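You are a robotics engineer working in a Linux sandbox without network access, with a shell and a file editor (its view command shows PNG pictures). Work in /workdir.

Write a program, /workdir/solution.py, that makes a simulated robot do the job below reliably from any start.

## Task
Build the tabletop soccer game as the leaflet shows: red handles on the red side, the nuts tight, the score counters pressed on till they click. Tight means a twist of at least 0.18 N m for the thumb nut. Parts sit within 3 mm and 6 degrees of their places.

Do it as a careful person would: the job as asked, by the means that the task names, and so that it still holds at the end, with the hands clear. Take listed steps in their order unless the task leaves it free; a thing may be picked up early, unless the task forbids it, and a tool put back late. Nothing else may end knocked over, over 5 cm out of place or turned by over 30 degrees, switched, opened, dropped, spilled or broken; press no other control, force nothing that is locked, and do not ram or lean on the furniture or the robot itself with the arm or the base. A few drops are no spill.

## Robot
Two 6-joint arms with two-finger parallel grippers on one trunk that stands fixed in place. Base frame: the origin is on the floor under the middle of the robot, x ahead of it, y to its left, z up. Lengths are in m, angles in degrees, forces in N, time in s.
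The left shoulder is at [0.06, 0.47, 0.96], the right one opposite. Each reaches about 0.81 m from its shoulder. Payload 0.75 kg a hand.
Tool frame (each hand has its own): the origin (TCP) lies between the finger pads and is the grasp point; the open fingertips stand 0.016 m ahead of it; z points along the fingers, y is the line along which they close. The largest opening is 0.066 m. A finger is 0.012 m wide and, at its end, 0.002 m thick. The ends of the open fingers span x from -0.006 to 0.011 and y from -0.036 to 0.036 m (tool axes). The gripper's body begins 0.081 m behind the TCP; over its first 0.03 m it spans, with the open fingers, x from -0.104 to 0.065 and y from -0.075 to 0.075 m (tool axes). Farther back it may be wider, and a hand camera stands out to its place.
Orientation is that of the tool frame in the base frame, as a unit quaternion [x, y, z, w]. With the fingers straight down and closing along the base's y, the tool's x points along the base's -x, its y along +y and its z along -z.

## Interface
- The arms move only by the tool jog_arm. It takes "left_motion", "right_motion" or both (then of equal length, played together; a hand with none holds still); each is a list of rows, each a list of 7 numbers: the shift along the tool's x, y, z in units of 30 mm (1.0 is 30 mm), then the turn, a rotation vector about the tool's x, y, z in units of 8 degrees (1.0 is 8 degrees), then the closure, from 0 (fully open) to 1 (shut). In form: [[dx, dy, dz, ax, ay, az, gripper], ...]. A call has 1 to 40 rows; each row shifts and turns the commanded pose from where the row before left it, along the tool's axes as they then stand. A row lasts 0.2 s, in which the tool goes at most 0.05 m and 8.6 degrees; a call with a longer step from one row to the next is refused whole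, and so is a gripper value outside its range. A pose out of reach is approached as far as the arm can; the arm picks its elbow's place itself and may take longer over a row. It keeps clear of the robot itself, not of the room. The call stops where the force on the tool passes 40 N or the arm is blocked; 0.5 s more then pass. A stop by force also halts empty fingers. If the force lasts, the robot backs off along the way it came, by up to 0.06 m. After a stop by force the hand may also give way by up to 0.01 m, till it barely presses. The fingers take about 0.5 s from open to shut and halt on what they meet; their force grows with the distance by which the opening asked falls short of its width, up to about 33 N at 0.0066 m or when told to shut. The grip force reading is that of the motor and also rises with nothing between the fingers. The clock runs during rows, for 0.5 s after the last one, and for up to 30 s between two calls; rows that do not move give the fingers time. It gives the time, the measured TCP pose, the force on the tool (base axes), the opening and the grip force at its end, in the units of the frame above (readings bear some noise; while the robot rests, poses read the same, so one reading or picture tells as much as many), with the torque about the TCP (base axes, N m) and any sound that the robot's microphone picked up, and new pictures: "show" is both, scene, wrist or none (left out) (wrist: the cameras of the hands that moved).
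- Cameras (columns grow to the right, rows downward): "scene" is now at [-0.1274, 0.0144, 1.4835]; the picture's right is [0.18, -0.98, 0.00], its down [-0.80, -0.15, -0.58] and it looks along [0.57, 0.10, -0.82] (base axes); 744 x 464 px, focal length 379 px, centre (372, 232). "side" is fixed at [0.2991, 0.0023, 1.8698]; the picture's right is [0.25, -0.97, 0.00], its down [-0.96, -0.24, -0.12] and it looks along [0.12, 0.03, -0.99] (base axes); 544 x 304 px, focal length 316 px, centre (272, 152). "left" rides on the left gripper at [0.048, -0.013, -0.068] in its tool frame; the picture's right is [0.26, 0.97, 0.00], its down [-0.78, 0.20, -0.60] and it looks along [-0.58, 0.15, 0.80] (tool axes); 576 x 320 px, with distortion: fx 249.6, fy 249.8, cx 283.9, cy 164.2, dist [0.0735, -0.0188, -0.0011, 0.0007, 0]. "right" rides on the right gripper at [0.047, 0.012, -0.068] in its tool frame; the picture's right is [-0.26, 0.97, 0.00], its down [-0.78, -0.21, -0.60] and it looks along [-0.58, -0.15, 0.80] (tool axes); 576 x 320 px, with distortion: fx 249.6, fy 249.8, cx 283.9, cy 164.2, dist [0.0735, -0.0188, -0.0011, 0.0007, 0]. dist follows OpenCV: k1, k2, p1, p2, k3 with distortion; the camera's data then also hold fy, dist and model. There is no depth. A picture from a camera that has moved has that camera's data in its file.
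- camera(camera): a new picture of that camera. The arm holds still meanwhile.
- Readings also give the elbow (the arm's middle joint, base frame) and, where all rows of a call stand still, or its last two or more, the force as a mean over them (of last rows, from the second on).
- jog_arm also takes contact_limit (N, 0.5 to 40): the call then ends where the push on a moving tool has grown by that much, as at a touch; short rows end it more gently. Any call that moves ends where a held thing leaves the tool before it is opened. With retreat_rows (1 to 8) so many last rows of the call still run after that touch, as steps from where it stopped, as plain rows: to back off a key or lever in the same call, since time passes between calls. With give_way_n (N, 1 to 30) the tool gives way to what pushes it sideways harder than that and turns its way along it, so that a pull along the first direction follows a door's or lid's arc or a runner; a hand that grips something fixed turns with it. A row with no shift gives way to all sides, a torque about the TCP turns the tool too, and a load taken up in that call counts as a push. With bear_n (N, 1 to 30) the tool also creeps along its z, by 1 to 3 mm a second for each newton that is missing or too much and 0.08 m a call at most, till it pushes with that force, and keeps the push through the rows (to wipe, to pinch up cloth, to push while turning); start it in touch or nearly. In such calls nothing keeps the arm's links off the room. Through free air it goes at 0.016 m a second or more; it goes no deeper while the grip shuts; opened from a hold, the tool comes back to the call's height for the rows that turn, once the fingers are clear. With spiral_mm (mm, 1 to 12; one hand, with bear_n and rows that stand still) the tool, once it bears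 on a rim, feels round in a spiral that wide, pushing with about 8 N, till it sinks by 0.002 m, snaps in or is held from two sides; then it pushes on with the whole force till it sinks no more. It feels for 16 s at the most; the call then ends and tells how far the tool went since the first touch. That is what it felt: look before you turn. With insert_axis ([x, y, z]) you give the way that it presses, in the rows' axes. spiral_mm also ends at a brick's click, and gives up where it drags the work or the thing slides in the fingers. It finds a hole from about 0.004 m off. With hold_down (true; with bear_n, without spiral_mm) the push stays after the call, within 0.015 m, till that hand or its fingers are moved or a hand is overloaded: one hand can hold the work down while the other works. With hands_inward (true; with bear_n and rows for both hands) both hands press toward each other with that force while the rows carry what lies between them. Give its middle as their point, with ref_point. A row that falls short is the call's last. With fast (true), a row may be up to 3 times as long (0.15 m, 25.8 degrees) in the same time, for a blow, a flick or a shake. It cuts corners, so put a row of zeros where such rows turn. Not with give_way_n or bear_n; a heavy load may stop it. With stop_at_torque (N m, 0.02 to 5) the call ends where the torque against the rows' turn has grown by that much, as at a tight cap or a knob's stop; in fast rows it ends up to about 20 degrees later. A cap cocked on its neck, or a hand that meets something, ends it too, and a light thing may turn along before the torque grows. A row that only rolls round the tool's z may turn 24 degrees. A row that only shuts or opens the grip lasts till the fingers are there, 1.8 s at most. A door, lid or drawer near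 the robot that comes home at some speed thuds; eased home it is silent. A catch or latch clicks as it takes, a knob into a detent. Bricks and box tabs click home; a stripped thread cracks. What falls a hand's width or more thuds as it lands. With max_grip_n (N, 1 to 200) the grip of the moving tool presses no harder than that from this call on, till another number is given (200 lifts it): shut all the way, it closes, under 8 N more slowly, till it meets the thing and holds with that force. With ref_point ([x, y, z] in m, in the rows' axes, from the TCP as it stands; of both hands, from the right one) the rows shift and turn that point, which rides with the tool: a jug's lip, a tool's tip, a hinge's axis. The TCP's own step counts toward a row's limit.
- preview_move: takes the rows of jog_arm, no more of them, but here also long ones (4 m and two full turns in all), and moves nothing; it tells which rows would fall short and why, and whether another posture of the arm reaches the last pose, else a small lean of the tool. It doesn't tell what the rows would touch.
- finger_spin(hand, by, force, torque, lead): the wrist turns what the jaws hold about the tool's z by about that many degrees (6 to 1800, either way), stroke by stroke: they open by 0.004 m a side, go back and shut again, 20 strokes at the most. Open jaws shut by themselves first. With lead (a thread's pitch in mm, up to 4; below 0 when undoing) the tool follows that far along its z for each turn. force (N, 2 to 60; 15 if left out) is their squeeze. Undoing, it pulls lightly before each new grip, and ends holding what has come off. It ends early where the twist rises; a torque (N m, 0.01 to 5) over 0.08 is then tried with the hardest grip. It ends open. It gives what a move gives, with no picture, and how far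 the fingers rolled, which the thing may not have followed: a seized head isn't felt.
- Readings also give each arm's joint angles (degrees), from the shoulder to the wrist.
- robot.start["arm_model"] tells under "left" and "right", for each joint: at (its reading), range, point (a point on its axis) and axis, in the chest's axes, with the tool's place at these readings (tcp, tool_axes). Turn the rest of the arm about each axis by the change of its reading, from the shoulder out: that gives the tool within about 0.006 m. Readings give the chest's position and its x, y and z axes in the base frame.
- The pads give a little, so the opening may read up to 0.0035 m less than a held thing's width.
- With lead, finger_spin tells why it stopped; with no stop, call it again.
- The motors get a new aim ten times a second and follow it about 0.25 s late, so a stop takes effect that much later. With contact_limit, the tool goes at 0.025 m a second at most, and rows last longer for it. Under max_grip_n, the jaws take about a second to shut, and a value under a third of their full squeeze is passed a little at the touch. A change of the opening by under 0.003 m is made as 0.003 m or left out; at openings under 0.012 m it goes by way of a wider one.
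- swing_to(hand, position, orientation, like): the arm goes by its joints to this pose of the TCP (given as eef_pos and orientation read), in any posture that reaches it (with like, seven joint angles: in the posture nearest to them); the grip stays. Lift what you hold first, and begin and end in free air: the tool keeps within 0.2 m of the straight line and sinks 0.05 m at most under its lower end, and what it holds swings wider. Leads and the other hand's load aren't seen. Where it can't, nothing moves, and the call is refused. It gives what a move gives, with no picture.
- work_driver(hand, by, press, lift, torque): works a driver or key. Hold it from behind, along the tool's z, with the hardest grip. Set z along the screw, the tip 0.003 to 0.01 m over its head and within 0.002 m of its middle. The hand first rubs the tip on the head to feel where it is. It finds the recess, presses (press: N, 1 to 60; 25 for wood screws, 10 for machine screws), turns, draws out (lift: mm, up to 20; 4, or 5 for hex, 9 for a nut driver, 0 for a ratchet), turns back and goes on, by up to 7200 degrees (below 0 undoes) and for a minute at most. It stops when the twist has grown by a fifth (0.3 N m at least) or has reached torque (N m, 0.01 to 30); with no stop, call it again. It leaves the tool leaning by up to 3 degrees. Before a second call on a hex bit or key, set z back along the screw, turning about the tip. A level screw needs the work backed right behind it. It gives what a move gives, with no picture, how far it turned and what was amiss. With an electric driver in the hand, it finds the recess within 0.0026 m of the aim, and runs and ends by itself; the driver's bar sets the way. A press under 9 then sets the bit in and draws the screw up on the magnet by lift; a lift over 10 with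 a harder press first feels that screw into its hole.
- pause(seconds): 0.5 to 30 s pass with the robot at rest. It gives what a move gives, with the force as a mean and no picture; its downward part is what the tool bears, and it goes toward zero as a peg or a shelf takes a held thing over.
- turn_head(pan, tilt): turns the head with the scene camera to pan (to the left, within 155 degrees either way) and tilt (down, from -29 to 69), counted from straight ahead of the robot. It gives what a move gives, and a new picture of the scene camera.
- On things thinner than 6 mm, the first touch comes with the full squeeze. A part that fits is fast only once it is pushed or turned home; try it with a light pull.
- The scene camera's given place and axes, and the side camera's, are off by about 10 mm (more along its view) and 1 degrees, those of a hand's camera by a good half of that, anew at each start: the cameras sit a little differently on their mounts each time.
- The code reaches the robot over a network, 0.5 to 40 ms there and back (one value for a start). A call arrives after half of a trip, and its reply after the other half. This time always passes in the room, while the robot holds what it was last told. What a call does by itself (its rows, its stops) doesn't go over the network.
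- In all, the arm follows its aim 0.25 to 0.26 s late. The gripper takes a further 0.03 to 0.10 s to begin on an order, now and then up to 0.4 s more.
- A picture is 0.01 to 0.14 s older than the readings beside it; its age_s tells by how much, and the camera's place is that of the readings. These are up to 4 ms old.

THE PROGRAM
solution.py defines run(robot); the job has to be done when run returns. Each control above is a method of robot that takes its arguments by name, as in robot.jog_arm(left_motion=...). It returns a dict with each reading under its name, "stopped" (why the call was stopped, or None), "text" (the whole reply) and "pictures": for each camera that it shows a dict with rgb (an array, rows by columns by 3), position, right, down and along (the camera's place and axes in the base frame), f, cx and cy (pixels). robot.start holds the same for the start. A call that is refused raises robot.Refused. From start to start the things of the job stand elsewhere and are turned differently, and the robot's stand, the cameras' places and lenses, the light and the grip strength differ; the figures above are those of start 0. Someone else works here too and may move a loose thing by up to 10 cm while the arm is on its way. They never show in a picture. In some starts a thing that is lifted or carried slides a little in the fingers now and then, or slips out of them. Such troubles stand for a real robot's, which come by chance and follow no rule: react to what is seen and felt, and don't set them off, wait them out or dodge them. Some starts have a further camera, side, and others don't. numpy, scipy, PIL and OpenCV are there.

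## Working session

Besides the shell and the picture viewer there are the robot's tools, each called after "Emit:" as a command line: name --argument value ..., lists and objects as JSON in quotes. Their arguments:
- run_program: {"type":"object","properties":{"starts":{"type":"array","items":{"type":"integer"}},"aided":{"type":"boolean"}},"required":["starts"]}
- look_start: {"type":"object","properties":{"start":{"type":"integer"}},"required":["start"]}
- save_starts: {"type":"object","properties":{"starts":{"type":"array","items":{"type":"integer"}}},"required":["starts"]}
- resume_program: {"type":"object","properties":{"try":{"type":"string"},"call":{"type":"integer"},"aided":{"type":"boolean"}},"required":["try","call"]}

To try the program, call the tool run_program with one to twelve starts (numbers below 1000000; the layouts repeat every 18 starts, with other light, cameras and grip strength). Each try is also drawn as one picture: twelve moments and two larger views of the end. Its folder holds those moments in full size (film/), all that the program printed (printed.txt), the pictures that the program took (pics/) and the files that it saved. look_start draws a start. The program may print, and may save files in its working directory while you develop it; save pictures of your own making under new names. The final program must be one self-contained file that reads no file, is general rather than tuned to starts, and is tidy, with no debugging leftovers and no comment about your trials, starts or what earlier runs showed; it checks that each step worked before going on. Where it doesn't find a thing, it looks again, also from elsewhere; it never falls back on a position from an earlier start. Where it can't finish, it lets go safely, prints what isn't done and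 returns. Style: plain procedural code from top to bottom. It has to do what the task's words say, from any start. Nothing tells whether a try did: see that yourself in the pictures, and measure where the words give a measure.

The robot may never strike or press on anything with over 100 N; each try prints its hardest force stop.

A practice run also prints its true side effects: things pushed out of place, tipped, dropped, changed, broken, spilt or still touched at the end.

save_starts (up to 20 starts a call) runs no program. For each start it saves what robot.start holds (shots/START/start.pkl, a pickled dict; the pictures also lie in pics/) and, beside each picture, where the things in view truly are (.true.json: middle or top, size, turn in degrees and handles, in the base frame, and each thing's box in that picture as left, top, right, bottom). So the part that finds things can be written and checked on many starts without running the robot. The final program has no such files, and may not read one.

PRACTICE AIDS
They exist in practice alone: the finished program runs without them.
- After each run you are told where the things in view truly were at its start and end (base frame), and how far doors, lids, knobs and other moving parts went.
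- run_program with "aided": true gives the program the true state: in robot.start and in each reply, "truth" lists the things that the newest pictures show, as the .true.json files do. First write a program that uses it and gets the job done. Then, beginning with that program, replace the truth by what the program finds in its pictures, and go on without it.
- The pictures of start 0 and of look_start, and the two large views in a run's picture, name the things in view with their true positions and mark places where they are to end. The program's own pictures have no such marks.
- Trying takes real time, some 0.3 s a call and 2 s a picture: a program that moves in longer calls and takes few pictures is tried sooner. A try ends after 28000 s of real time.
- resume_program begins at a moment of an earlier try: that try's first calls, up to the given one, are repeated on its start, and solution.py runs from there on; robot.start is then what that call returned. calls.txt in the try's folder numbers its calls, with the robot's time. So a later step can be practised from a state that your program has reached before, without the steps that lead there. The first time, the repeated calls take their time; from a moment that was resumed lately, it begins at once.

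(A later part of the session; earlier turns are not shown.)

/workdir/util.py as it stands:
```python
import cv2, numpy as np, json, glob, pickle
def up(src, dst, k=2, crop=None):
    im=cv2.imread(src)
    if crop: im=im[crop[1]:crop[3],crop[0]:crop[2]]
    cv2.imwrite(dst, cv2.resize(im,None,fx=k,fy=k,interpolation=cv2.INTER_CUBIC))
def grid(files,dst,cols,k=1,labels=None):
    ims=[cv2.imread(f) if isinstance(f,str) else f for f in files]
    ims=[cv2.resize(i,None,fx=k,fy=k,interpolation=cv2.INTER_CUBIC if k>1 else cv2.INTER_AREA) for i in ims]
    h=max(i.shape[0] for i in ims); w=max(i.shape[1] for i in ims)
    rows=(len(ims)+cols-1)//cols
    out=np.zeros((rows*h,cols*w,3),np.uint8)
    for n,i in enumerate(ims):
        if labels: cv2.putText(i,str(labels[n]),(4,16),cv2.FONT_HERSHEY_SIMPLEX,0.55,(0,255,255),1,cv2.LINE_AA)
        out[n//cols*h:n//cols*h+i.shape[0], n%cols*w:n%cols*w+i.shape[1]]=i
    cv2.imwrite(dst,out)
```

View /workdir/v/a.png

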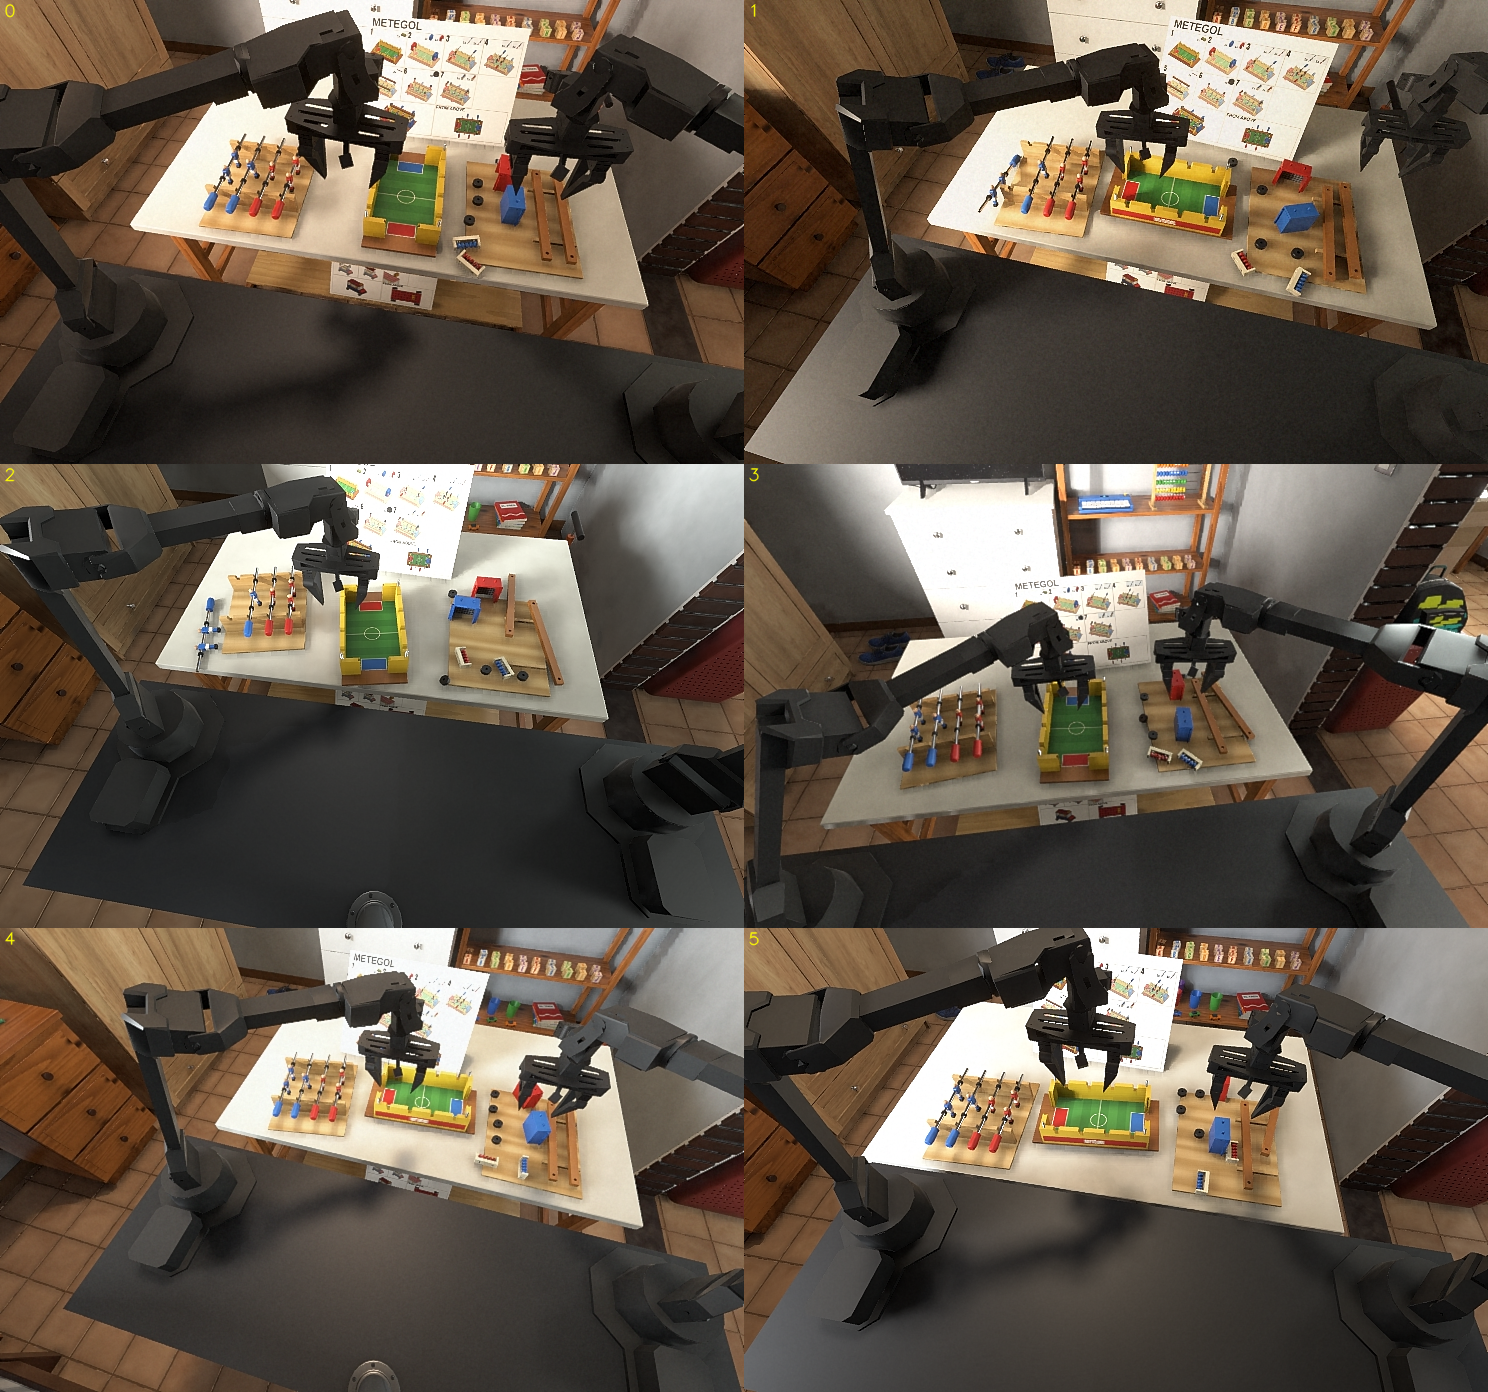

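View /workdir/v/b.png

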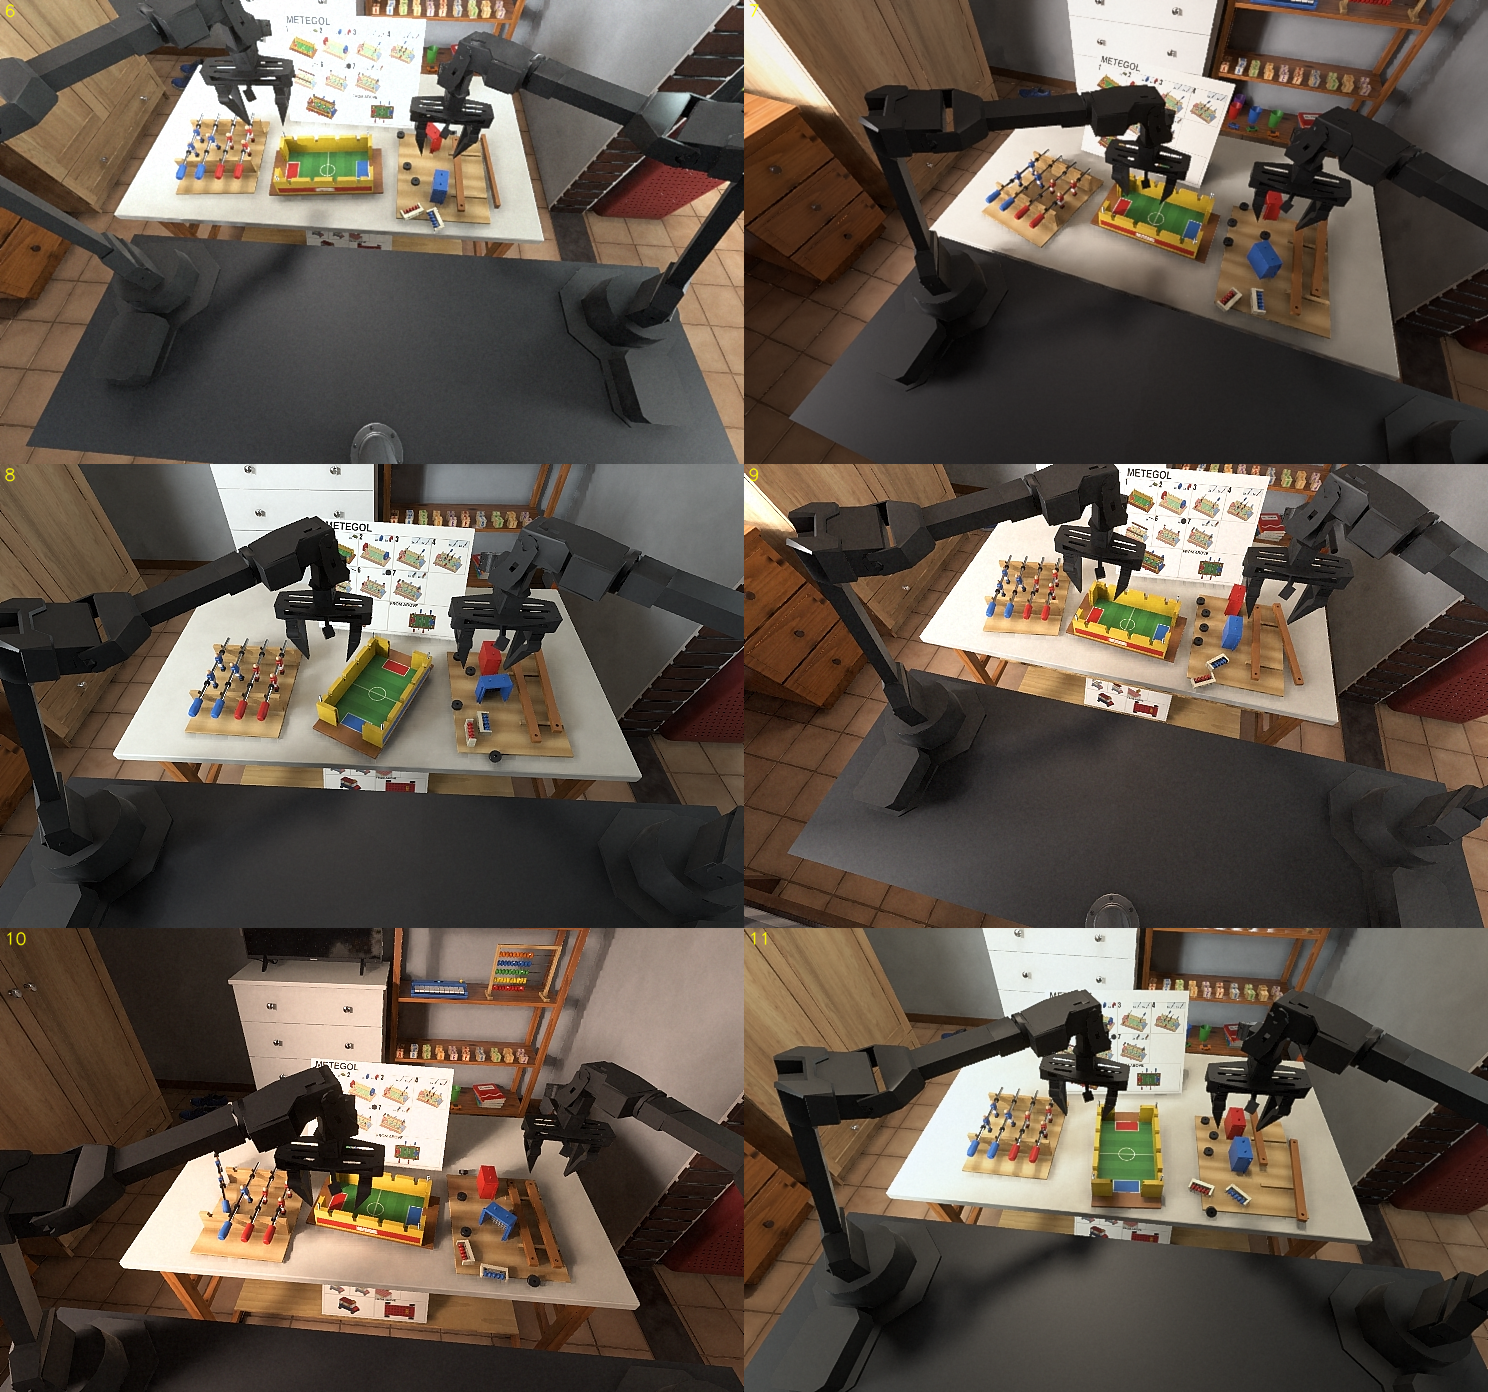

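View /workdir/v/c.png

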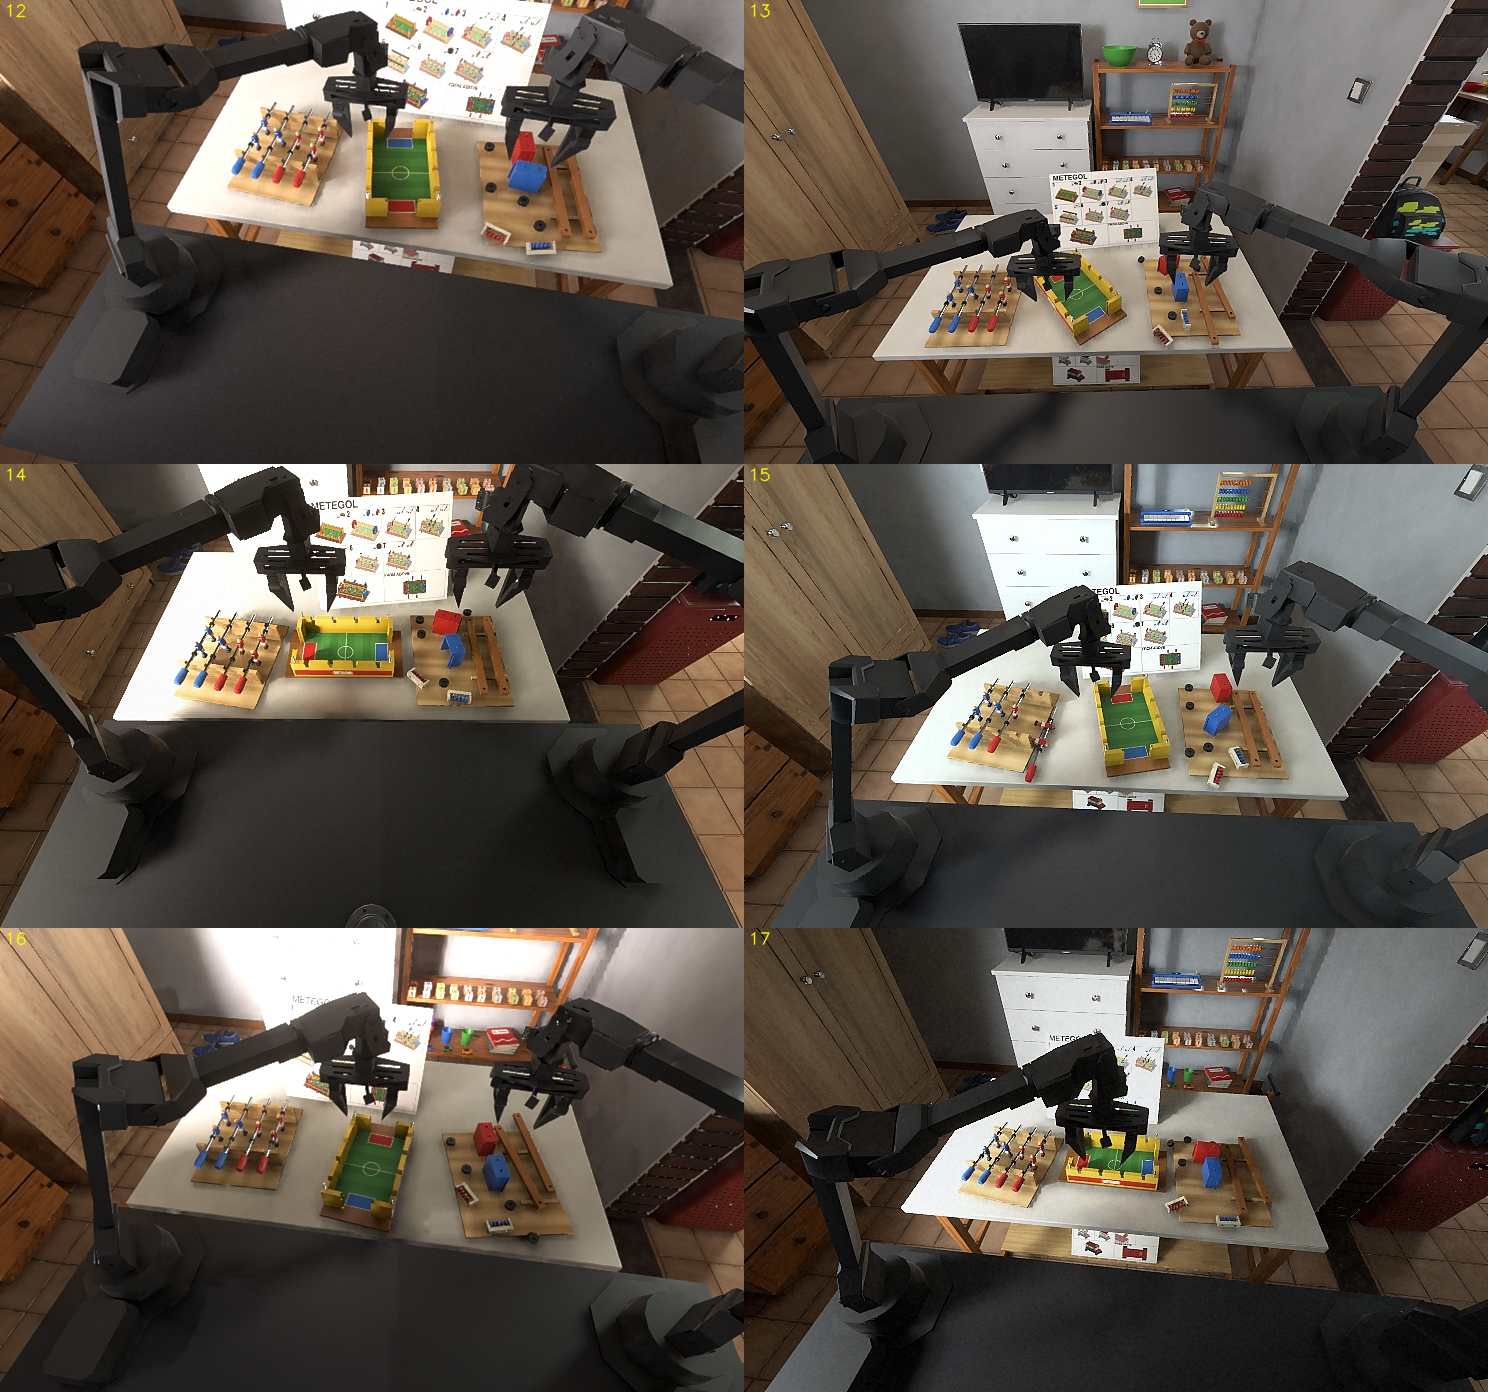

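```bash
cd /workdir; cat > truth.py <<'E'
import json,glob
def truth(i):
    out={}
    for f in sorted(glob.glob(f'shots/{i}/pics/*.true.json')):
        for t in json.load(open(f))['things']:
            out[(t['name'],tuple(t['centre']))]=t
    return sorted(out.values(),key=lambda t:t['name'])
if __name__=='__main__':
    import collections
    by=collections.defaultdict(list)
    for i in range(18):
        for t in truth(i):
            by[t['name']].append((i,t))
    for n,l in by.items():
        print(n,l[0][1]['size'], set(k for i,t in l for k in t)-{'name','centre','size','yaw','tilt','foot_top_z','box'})
        print('  '+' | '.join(f"{i}: {t['centre'][0]*1000:.0f},{t['centre'][1]*1000:.0f},{t['centre'][2]*1000:.0f} y{t['yaw']:.0f} t{t['tilt']}" for i,t in l))
E
python3 truth.py
```

```text
blue goal [0.038, 0.08, 0.071] set()
  0: 525,-227,783 y-89 t0 | 1: 468,-272,783 y22 t0 | 2: 557,-154,783 y176 t0 | 3: 438,-259,783 y-99 t0 | 4: 491,-291,783 y-78 t0 | 5: 429,-174,783 y-90 t0 | 6: 411,-136,783 y-97 t0 | 7: 409,-162,783 y-56 t0 | 8: 486,-267,783 y-171 t0 | 9: 529,-174,783 y-90 t0 | 10: 505,-280,783 y137 t0 | 11: 478,-270,783 y-89 t0 | 12: 499,-249,783 y-9 t0 | 13: 529,-224,783 y-90 t0 | 14: 429,-226,783 y99 t0 | 15: 486,-266,783 y43 t0 | 16: 428,-243,783 y-79 t0 | 17: 531,-224,783 y-88 t0
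blue keeper rod [0.021, 0.265, 0.062] set()
  0: 501,425,787 y-88 t11 | 1: 453,371,787 y-86 t11 | 2: 496,449,787 y-78 t11 | 3: 504,400,787 y-83 t11 | 4: 461,399,787 y-81 t11 | 5: 400,482,787 y-88 t11 | 6: 512,548,787 y-85 t11 | 7: 452,499,787 y-104 t11 | 8: 489,387,787 y-91 t11 | 9: 551,485,787 y-81 t11 | 10: 512,378,787 y-91 t11 | 11: 512,372,787 y-91 t11 | 12: 498,398,787 y-95 t11 | 13: 498,452,787 y-90 t11 | 14: 421,426,787 y-99 t11 | 15: 477,390,787 y-99 t11 | 16: 461,457,787 y-89 t11 | 17: 532,429,787 y-98 t11
blue score counter [0.016, 0.06, 0.028] set()
  0: 411,-125,756 y127 t94 | 1: 311,-283,754 y-157 t98 | 2: 386,-262,756 y-45 t90 | 3: 340,-254,756 y135 t90 | 4: 361,-266,762 y-90 t0 | 5: 298,-140,756 y-84 t90 | 6: 317,-126,755 y161 t99 | 7: 303,-165,756 y89 t90 | 8: 397,-237,756 y80 t90 | 9: 432,-146,756 y43 t90 | 10: 372,-254,756 y175 t90 | 11: 363,-257,756 y-35 t90 | 12: 315,-283,755 y-174 t64 | 13: 415,-222,762 y-90 t0 | 14: 291,-231,756 y-7 t90 | 15: 374,-307,756 y101 t90 | 16: 289,-245,756 y-164 t90 | 17: 377,-258,756 y-177 t90
blue striker rod [0.021, 0.265, 0.062] set()
  0: 499,480,787 y-88 t0 | 1: 406,467,775 y96 t16 | 2: 398,567,748 y86 t87 | 3: 498,454,787 y-83 t0 | 4: 453,454,787 y-81 t0 | 5: 399,537,787 y-88 t0 | 6: 507,603,787 y-85 t0 | 7: 465,553,787 y-104 t0 | 8: 490,443,787 y-91 t0 | 9: 543,539,787 y-81 t0 | 10: 596,476,774 y-63 t13 | 11: 513,427,787 y-91 t0 | 12: 502,453,787 y-95 t0 | 13: 498,507,787 y-90 t0 | 14: 430,480,787 y-99 t0 | 15: 486,445,787 y-99 t0 | 16: 460,512,787 y-89 t0 | 17: 540,484,787 y-98 t0
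red goal [0.038, 0.08, 0.071] set()
  0: 631,-212,783 y84 t0 | 1: 606,-265,783 y170 t0 | 2: 646,-217,783 y-179 t0 | 3: 593,-274,783 y-90 t0 | 4: 622,-265,783 y-59 t0 | 5: 618,-179,781 y84 t8 | 6: 602,-115,783 y124 t0 | 7: 612,-167,781 y97 t8 | 8: 593,-274,783 y-90 t0 | 9: 660,-176,783 y83 t0 | 10: 643,-274,783 y-90 t0 | 11: 592,-268,783 y-89 t0 | 12: 590,-241,783 y-84 t0 | 13: 645,-207,783 y35 t0 | 14: 533,-221,783 y-18 t0 | 15: 621,-299,783 y-82 t0 | 16: 540,-222,783 y-79 t0 | 17: 614,-217,783 y-6 t0
red keeper rod [0.021, 0.265, 0.062] set()
  0: 502,374,787 y-88 t11 | 1: 457,320,787 y-86 t11 | 2: 507,398,787 y-78 t11 | 3: 511,349,787 y-83 t11 | 4: 469,348,787 y-81 t11 | 5: 402,430,787 y-88 t11 | 6: 516,497,787 y-85 t11 | 7: 440,449,787 y-104 t11 | 8: 488,336,787 y-91 t11 | 9: 559,434,787 y-81 t11 | 10: 511,326,787 y-91 t11 | 11: 512,320,787 y-91 t11 | 12: 494,347,787 y-95 t11 | 13: 498,400,787 y-90 t11 | 14: 413,375,787 y-99 t11 | 15: 469,339,787 y-99 t11 | 16: 463,406,787 y-89 t11 | 17: 525,378,787 y-98 t11
red score counter [0.016, 0.06, 0.028] set()
  0: 359,-136,753 y-179 t81 | 1: 333,-161,753 y90 t81 | 2: 406,-156,756 y83 t90 | 3: 363,-180,756 y113 t90 | 4: 362,-169,756 y27 t95 | 5: 402,-213,756 y66 t90 | 6: 338,-62,756 y177 t90 | 7: 285,-100,756 y-147 t90 | 8: 365,-200,762 y-90 t0 | 9: 364,-113,754 y169 t80 | 10: 422,-194,756 y-85 t90 | 11: 376,-167,756 y109 t100 | 12: 335,-181,756 y127 t90 | 13: 366,-145,755 y163 t101 | 14: 351,-126,756 y101 t90 | 15: 317,-238,755 y-160 t99 | 16: 367,-172,756 y-38 t90 | 17: 417,-119,754 y114 t90
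red striker rod [0.021, 0.265, 0.062] set()
  0: 503,318,787 y-88 t0 | 1: 460,265,787 y-86 t0 | 2: 518,344,787 y-78 t0 | 3: 517,294,787 y-83 t0 | 4: 478,294,787 y-81 t0 | 5: 404,375,787 y-88 t0 | 6: 521,442,787 y-85 t0 | 7: 427,395,787 y-104 t0 | 8: 487,281,787 y-91 t0 | 9: 567,379,787 y-81 t0 | 10: 510,271,787 y-91 t0 | 11: 511,265,787 y-91 t0 | 12: 489,292,787 y-95 t0 | 13: 498,345,787 y-90 t0 | 14: 404,320,787 y-99 t0 | 15: 415,252,753 y85 t107 | 16: 464,351,787 y-89 t0 | 17: 517,324,787 y-98 t0
soccer game box [0.334, 0.174, 0.089] set()
  0: 532,30,784 y1 t0 | 1: 482,33,784 y-90 t0 | 2: 459,100,784 y-169 t0 | 3: 485,32,784 y-4 t0 | 4: 525,40,784 y-86 t0 | 5: 450,147,784 y-85 t0 | 6: 474,193,784 y-85 t0 | 7: 473,131,784 y-94 t0 | 8: 482,22,784 y154 t0 | 9: 515,130,784 y-96 t0 | 10: 543,33,784 y-99 t0 | 11: 469,32,784 y-176 t0 | 12: 483,64,784 y9 t0 | 13: 533,122,784 y-145 t0 | 14: 445,80,784 y-90 t0 | 15: 487,-2,784 y-168 t0 | 16: 417,79,784 y173 t0 | 17: 557,76,784 y-91 t0
soccer parts board [0.26, 0.33, 0.016] set()
  0: 532,-253,748 y-89 t0 | 1: 485,-300,748 y-90 t0 | 3: 485,-300,748 y-90 t0 | 4: 480,-295,748 y-90 t0 | 5: 435,-200,748 y-90 t0 | 6: 485,-150,748 y-90 t0 | 7: 435,-200,748 y-90 t0 | 8: 485,-300,748 y-90 t0 | 9: 535,-200,748 y-90 t0 | 10: 535,-300,748 y-90 t0 | 11: 485,-296,748 y-89 t0 | 13: 535,-250,748 y-90 t0 | 14: 435,-250,748 y-90 t0 | 15: 485,-300,748 y-90 t0 | 16: 438,-268,748 y-79 t0
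thumb nut [0.027, 0.027, 0.015] set()
  0: 704,-211,751 y-79 t42 | 0: 605,-149,755 y-89 t0 | 0: 545,-150,755 y-89 t0 | 0: 478,-130,755 y53 t0 | 1: 383,-281,755 y178 t0 | 1: 560,-197,755 y-90 t0 | 1: 390,-198,755 y-8 t0 | 1: 652,-117,747 y164 t0 | 2: 641,-123,755 y-101 t0 | 2: 372,-216,755 y-134 t0 | 2: 366,-310,755 y-101 t0 | 2: 328,-112,751 y6 t39 | 3: 575,-178,755 y-173 t0 | 3: 659,-322,751 y-105 t37 | 3: 495,-162,752 y18 t43 | 3: 428,-176,755 y-114 t0 | 4: 613,-176,755 y83 t0 | 4: 550,-174,755 y85 t0 | 4: 496,-192,755 y-90 t0 | 4: 436,-191,755 y-90 t0 | 5: 586,-73,755 y92 t0 | 5: 590,-124,755 y159 t0 | 5: 445,-127,755 y2 t0 | 5: 520,-74,755 y55 t0 | 6: 630,-24,755 y171 t0 | 6: 658,-194,751 y57 t43 | 6: 500,-47,755 y-90 t0 | 6: 443,-72,755 y56 t0 | 7: 595,-99,755 y57 t0 | 7: 508,-165,755 y-17 t0 | 7: 454,-74,755 y77 t0 | 7: 523,-75,755 y-112 t0 | 8: 620,-197,755 y-90 t0 | 8: 311,-251,749 y-27 t15 | 8: 448,-178,755 y114 t0 | 8: 566,-225,755 y-18 t0 | 9: 658,-76,755 y40 t0 | 9: 610,-97,755 y-90 t0 | 9: 550,-97,755 y-90 t0 | 9: 494,-86,755 y5 t0 | 10: 706,-220,752 y-15 t49 | 10: 603,-204,755 y-135 t0 | 10: 363,-342,751 y-78 t42 | 10: 482,-202,755 y158 t0 | 11: 618,-191,755 y-89 t0 | 11: 311,-188,752 y81 t48 | 11: 498,-193,755 y-89 t0 | 11: 560,-212,755 y161 t0 | 12: 609,-162,755 y-84 t0 | 12: 469,-168,755 y-103 t0 | 12: 440,-247,755 y-2 t0 | 12: 374,-283,755 y-33 t0 | 13: 693,-113,752 y27 t46 | 13: 536,-155,755 y-14 t0 | 13: 434,-185,755 y7 t0 | 13: 641,-311,755 y92 t0 | 14: 570,-147,755 y-90 t0 | 14: 510,-147,755 y-90 t0 | 14: 610,-303,749 y-121 t14 | 14: 335,-195,755 y-98 t0 | 15: 641,-203,755 y37 t0 | 15: 560,-197,755 y-90 t0 | 15: 384,-176,755 y-166 t0 | 15: 404,-230,755 y3 t0 | 16: 350,-279,755 y102 t0 | 16: 539,-133,755 y131 t0 | 16: 447,-174,755 y-20 t0 | 16: 272,-323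,751 y-122 t38 | 17: 681,-250,755 y-132 t0 | 17: 678,-108,752 y97 t43 | 17: 697,-165,755 y-18 t0 | 17: 586,-141,755 y-4 t0
top rail [0.278, 0.02, 0.012] set()
  0: 532,-301,762 y1 t0 | 0: 533,-355,762 y1 t0 | 1: 465,-353,762 y177 t0 | 1: 485,-402,762 y0 t0 | 2: 625,-295,757 y173 t5 | 2: 496,-380,757 y12 t6 | 3: 485,-348,762 y0 t0 | 3: 520,-414,762 y-170 t0 | 4: 480,-343,762 y0 t0 | 4: 479,-397,762 y0 t0 | 5: 435,-248,762 y0 t0 | 5: 526,-323,761 y165 t6 | 6: 485,-198,762 y0 t0 | 6: 513,-297,750 y3 t90 | 7: 435,-248,762 y0 t0 | 7: 503,-303,762 y-4 t3 | 8: 485,-348,762 y0 t0 | 8: 515,-411,762 y176 t0 | 9: 535,-248,762 y0 t0 | 9: 553,-338,757 y15 t5 | 10: 535,-348,762 y0 t0 | 10: 535,-402,762 y0 t0 | 11: 595,-338,760 y177 t6 | 11: 437,-419,760 y-9 t4 | 12: 490,-325,762 y6 t0 | 12: 495,-379,762 y6 t0 | 13: 472,-292,762 y-1 t0 | 13: 556,-357,762 y4 t0 | 14: 435,-298,762 y0 t0 | 14: 435,-352,762 y0 t0 | 15: 485,-348,762 y0 t0 | 15: 485,-402,762 y0 t0 | 16: 481,-310,762 y-162 t0 | 16: 537,-356,762 y12 t0 | 17: 539,-298,762 y2 t0 | 17: 585,-366,762 y6 t0
rod rack [0.23, 0.3, 0.064] set()
  2: 505,424,772 y-78 t0 | 12: 499,372,772 y-95 t0
```

Emit:
look_start --start 1

```text
clock: 0.0
left_eef_pos: [0.3407, 0.0961, 1.0017]
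left_orientation: [0.0, 1.0, 0.005, -0.003]
left_ft_force: [-0.1, -0.1, 0.2]
left_wrist_torque: [-0.01, 0.02, 0.01]
left_opening: 0.066
left_grasp_force: 0.0
left_joint angles: [53.1, 22.6, 0.0, 69.8, 0.0, 88.3, 53.1]
left_elbow: [0.1619, 0.3339, 1.2139]
right_eef_pos: [0.4581, -0.3512, 0.9874]
right_orientation: [0.0, 1.0, -0.002, -0.005]
right_ft_force: [-0.4, 0.6, -0.1]
right_wrist_torque: [0.03, 0.0, 0.02]
right_opening: 0.066
right_grasp_force: 0.1
right_joint angles: [16.6, 12.4, 0.0, 87.8, 0.0, 80.5, 16.5]
right_elbow: [0.177, -0.435, 1.24]
chest position: [-0.0002, 0.0001, 0.96]
chest axes: [[1.0, 0.0, 0.0], [0.0, 1.0, 0.0], [0.0, 0.0, 1.0]]
head pan, tilt: [13.7, 56.3]
pictures: runs/002_start1/pics/000_scene.png, runs/002_start1/pics/000_right.png, runs/002_start1/pics/000_left.png, runs/002_start1/pics/000_side.png
```

```bash
cd /workdir; python3 -c "
from util import *
up('runs/002_start1/pics/000_scene.png','v/a.png',2)
up('shots/1/pics/000_scene.png','v/b.png',6,(400,0,620,170))
"
```

```text
(no output)
```

View /workdir/v/a.png

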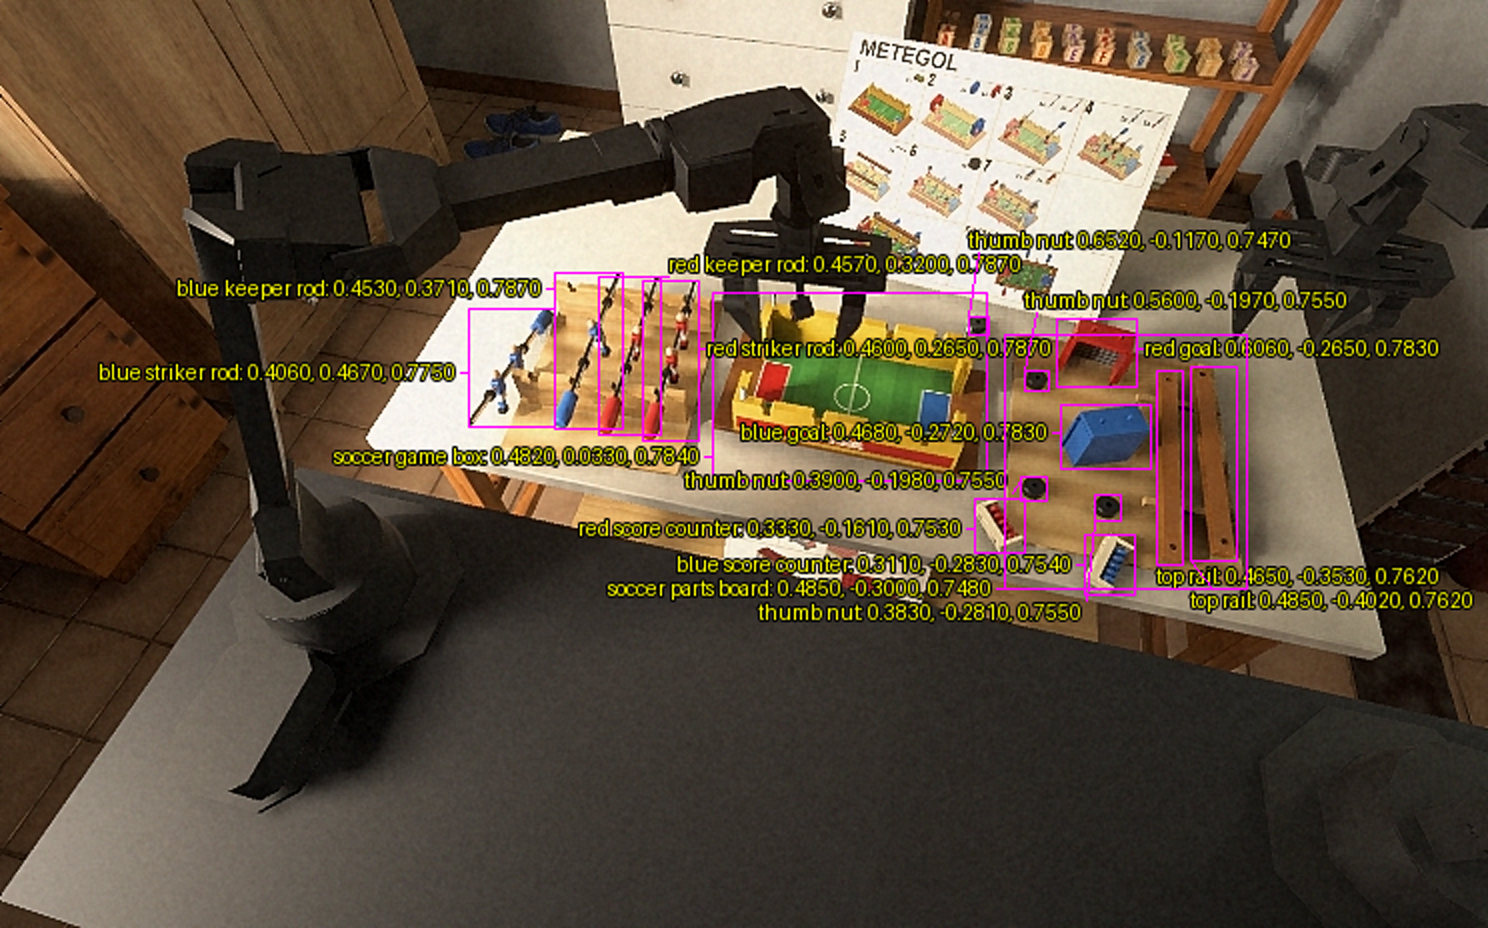

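View /workdir/v/b.png

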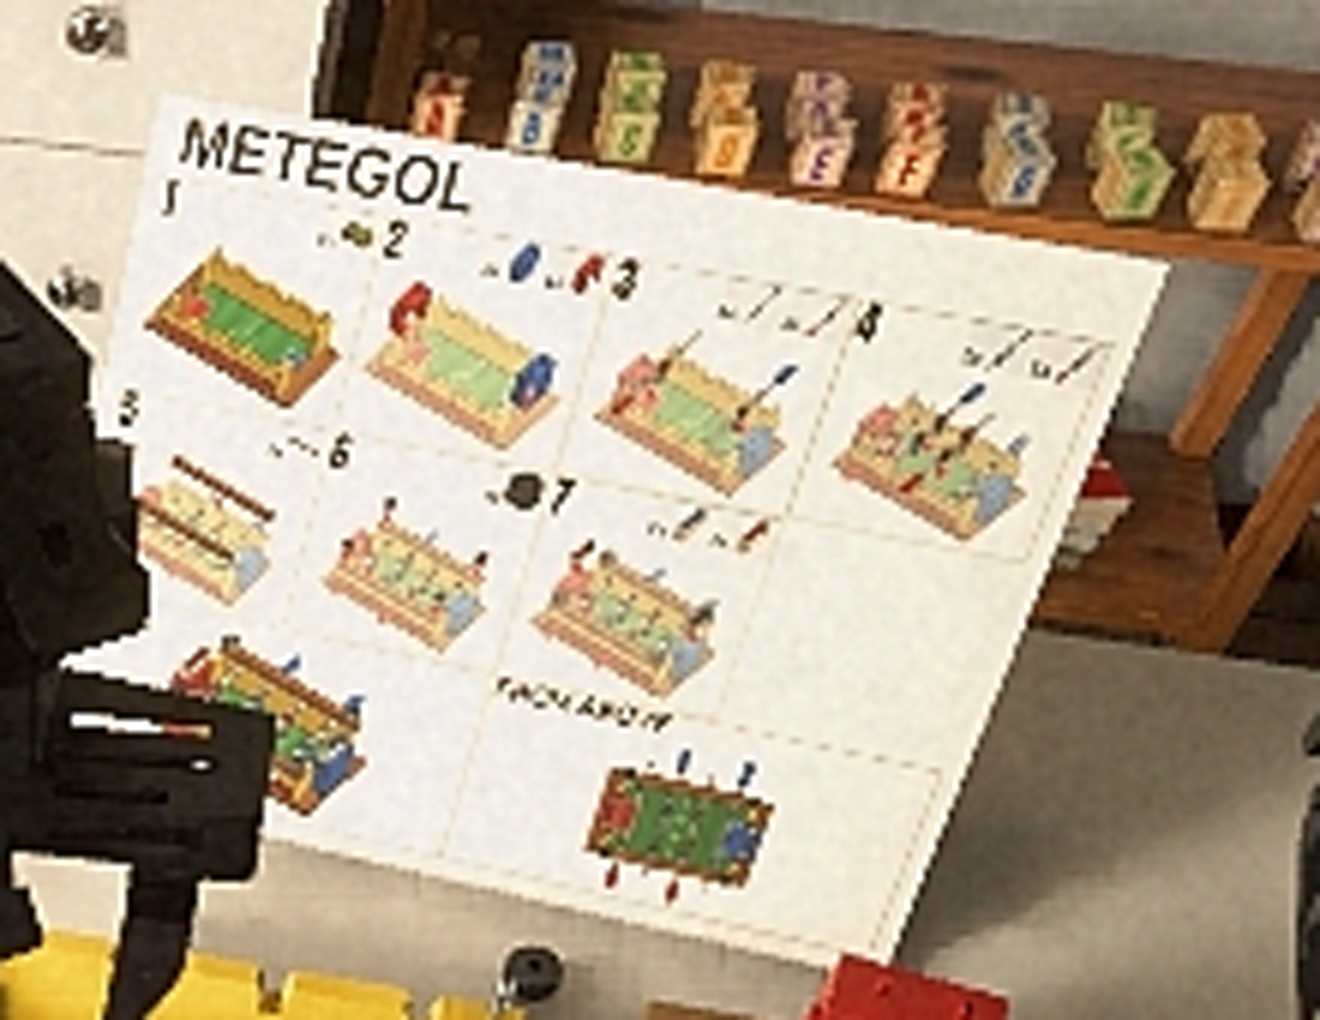

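```bash
cd /workdir; cat > probe_lib.py <<'E'
import numpy as np, pickle, time
from scipy.spatial.transform import Rotation as Rot
def tool(yaw=0,tilt=0,toward=0):
    R=np.diag([-1.,1,-1])
    R=Rot.from_euler('z',yaw,degrees=True).as_matrix()@R
    a=np.radians(toward)
    ax=np.array([np.sin(a),-np.cos(a),0])
    return Rot.from_rotvec(ax*np.radians(tilt)).as_matrix()@R
def pose(r,h):
    return np.array(r[h+'_eef_pos']),Rot.from_quat(r[h+'_orientation']).as_matrix()
def rows_to(p0,R0,p1,R1,g,step=0.03,turn=7):
    rv=Rot.from_matrix(R0.T@R1).as_rotvec()
    n=int(max(1,np.ceil(np.linalg.norm(p1-p0)/step),np.ceil(np.degrees(np.linalg.norm(rv))/turn)))
    out=[];R=R0
    for i in range(n):
        out.append(list(R.T@(p1-p0)/n/0.03)+list(np.degrees(rv)/n/8)+[g])
        R=R@Rot.from_rotvec(rv/n).as_matrix()
    return out
def look_tool(h,cam_pos,target,yaw_up):
    pass
E
cat > main.py <<'E'
def run(robot):
    r=robot.start
    print(r.keys())
    def rep(tag,h,p,R):
        q,Q=pose(r,h)
        print(tag,h,'err mm',np.round((q-p)*1000,1),'rot',np.round(np.degrees(Rot.from_matrix(Q@R.T).as_rotvec()),2),r['stopped'],r['clock'],r[h+'_ft_force'],r[h+'_joint angles'])
    def go(h,p,R,g=0,show='wrist'):
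        nonlocal r
        p=np.array(p,float)
        p0,R0=pose(r,h)
        r=robot.jog_arm(**{h+'_motion':rows_to(p0,R0,p,R,g),'show':show})
        rep('go',h,p,R)
    go('left',[0.3,0.5,1.05],tool(0))
    print(r['text'])
    h='right'
    p,R=pose(r,h)
    for i in range(3):
        r=robot.jog_arm(right_motion=[[0,0,0,0,0,0,0]])
        rep('zero',h,p,R)
    go('right',[0.5,-0.15,1.0],tool(0,45,0))
    go('right',[0.65,-0.15,1.0],tool(0,45,0))
    go('right',[0.72,-0.17,0.98],tool(0,45,0))
    go('right',[0.68,-0.08,0.98],tool(10,45,10))
    go('right',[0.66,-0.08,0.90],tool(10,45,10))
    go('right',[0.66,-0.18,0.90],tool(10,45,10))
    go('right',[0.4,-0.4,1.05],tool(0,0,0))
    r=robot.turn_head(pan=0,tilt=40)
    print(r['text'])
    t=time.time()
    print(robot.preview_move(right_motion=[[-10,0,0,0,0,0,0]])['text'])
E
cat probe_lib.py main.py > solution.py
```

```text
(no output)
```

Emit:
run_program --starts '[1]' --aided true

```text
start 1: the program ran to its end; ended at 18 s after 13 calls; force stops 0; side effects: none; picture: runs/003_start1/film.png
truly, at the start (base frame, m): soccer game box middle [0.482, 0.033, 0.784], turned -90.0 degrees; red keeper rod middle [0.457, 0.32, 0.787], turned -86.0 degrees; blue striker rod middle [0.406, 0.467, 0.775], turned 96.0 degrees; red striker rod middle [0.46, 0.265, 0.787], turned -86.0 degrees; blue keeper rod middle [0.453, 0.371, 0.787], turned -86.0 degrees; red goal middle [0.606, -0.265, 0.783], turned 170.0 degrees; top rail middle [0.465, -0.353, 0.762], turned 177.0 degrees; blue goal middle [0.468, -0.272, 0.783], turned 22.0 degrees; top rail middle [0.485, -0.402, 0.762], turned 0.0 degrees; red score counter middle [0.333, -0.161, 0.753], turned 90.0 degrees; thumb nut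 middle [0.383, -0.281, 0.755], turned 178.0 degrees; thumb nut middle [0.56, -0.197, 0.755], turned -90.0 degrees; blue score counter middle [0.311, -0.283, 0.754], turned -157.0 degrees; thumb nut middle [0.39, -0.198, 0.755], turned -8.0 degrees; thumb nut middle [0.652, -0.117, 0.747], turned 164.0 degrees; soccer parts board middle [0.485, -0.3, 0.748], turned -90.0 degrees
truly, at the end (base frame, m): soccer game box middle [0.482, 0.033, 0.784], turned -90.0 degrees; red keeper rod middle [0.457, 0.32, 0.787], turned -86.0 degrees; blue striker rod middle [0.406, 0.467, 0.775], turned 96.0 degrees; red striker rod middle [0.46, 0.265, 0.787], turned -86.0 degrees; blue keeper rod middle [0.453, 0.371, 0.787], turned -86.0 degrees; red goal middle [0.606, -0.265, 0.783], turned 170.0 degrees; top rail middle [0.465, -0.353, 0.762], turned 177.0 degrees; blue goal middle [0.468, -0.272, 0.783], turned 22.0 degrees; top rail middle [0.485, -0.402, 0.762], turned 0.0 degrees; red score counter middle [0.333, -0.161, 0.753], turned 90.0 degrees; thumb nut middle [0.383, -0.281, 0.755], turned 178.0 degrees; thumb nut middle [0.56, -0.197, 0.755], turned -90.0 degrees; blue score counter middle [0.311, -0.283, 0.754], turned -157.0 degrees; thumb nut middle [0.39, -0.198, 0.755], turned -8.0 degrees; thumb nut middle [0.652, -0.117, 0.747], turned 164.0 degrees; soccer parts board middle [0.485, -0.3, 0.748], turned -90.0 degrees
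: [0.07, -0.09, 0.03]
right_opening: 0.066
right_grasp_force: 0.1
right_joint angles: [16.6, 12.4, 0.0, 87.8, 0.0, 80.5, 16.5]
right_elbow: [0.177, -0.435, 1.24]
left joints allow a turn about the tool's z of: [160.0, -180.0]
chest position: [-0.0002, 0.0001, 0.96]
chest axes: [[1.0, 0.0, 0.0], [0.0, 1.0, 0.0], [0.0, 0.0, 1.0]]
head pan, tilt: [13.7, 56.3]
zero right err mm [ 0.  -0.1  0.1] rot [0. 0. 0.] None 4.1 [-1.1, -0.3, -0.8] [16.6, 12.4, 0.0, 87.7, 0.0, 80.5, 16.5]
zero right err mm [ 0.  -0.1  0.1] rot [0. 0. 0.] None 4.8 [-1.6, -0.2, -1.0] [16.6, 12.4, 0.0, 87.7, 0.0, 80.6, 16.5]
zero right err mm [ 0.  -0.1  0.1] rot [0. 0. 0.] None 5.6 [-1.0, 0.0, -1.2] [16.6, 12.4, 0.0, 87.7, 0.0, 80.6, 16.5]
go right err mm [-1.5 -4.3 -2.2] rot [-0.34  0.44 -0.39] None 7.5 [-4.7, -5.4, -0.3] [46.8, 17.8, 0.0, 89.1, -43.5, 48.7, 69.4]
go right err mm [-0.8  6.2  3.6] rot [ 0.1  -0.18  0.66] None 9.2 [-11.6, -8.5, -3.9] [35.9, 44.5, 0.0, 43.1, -29.3, 56.7, 43.7]
go right err mm [-26.4   9.4  11.6] rot [ 0.36 -0.54  0.03] None 10.2 [-8.2, -4.9, -1.2] [32.1, 58.5, 0.0, 18.8, -24.6, 63.9, 35.2]
go right err mm [  8.9 -66.5   5.1] rot [ 0.   -0.07 -7.89] None 11.0 [-4.4, -2.9, 0.2] [33.2, 61.3, 0.0, 14.3, -23.6, 65.7, 33.2]
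go right err mm [1.8 1.9 9.8] rot [ 0.31 -0.58  0.17] None 12.3 [2.7, 3.0, 2.8] [38.4, 59.8, 0.0, 32.0, -26.4, 49.3, 38.7]
go right err mm [ -2.2   1.4 -31. ] rot [-1.1   1.92  0.05] None 13.7 [11.2, 6.3, -2.5] [30.2, 46.0, 0.0, 65.6, -28.6, 30.6, 39.6]
go right err mm [ 1.4 -3.1  6. ] rot [ 1.26 -1.37  0.  ] None 16.8 [6.0, 1.7, 1.8] [10.5, -3.2, 0.0, 94.6, 1.0, 87.1, 10.4]
clock: 18.0
left_eef_pos: [0.3006, 0.5004, 1.0467]
left_orientation: [0.0, 1.0, -0.01, -0.006]
left_ft_force: [1.2, 0.3, 0.5]
left_wrist_torque: [0.02, -0.01, 0.02]
left_opening: 0.066
left_grasp_force: 0.1
left_joint angles: [-8.0, -21.4, 0.0, 114.2, 1.0, 88.0, -8.1]
left_elbow: [0.0058, 0.4622, 1.261]
right_eef_pos: [0.4006, -0.4033, 1.0562]
right_orientation: [0.0, 1.0, 0.011, 0.01]
right_ft_force: [6.6, 2.2, 1.9]
right_wrist_torque: [-0.01, -0.18, -0.05]
right_opening: 0.066
right_grasp_force: 0.1
right_joint angles: [10.5, -3.3, 0.0, 94.7, 1.0, 87.3, 10.4]
right_elbow: [0.101, -0.4619, 1.2631]
chest position: [-0.0002, 0.0001, 0.96]
chest axes: [[1.0, 0.0, 0.0], [0.0, 1.0, 0.0], [0.0, 0.0, 1.0]]
head pan, tilt: [0.0, 40.0]
right hand would fall short: row 1 (row 1: the arm is stretched; short by 0.113 m and 0.0 degrees; no clear posture reaches the last pose from here)
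```

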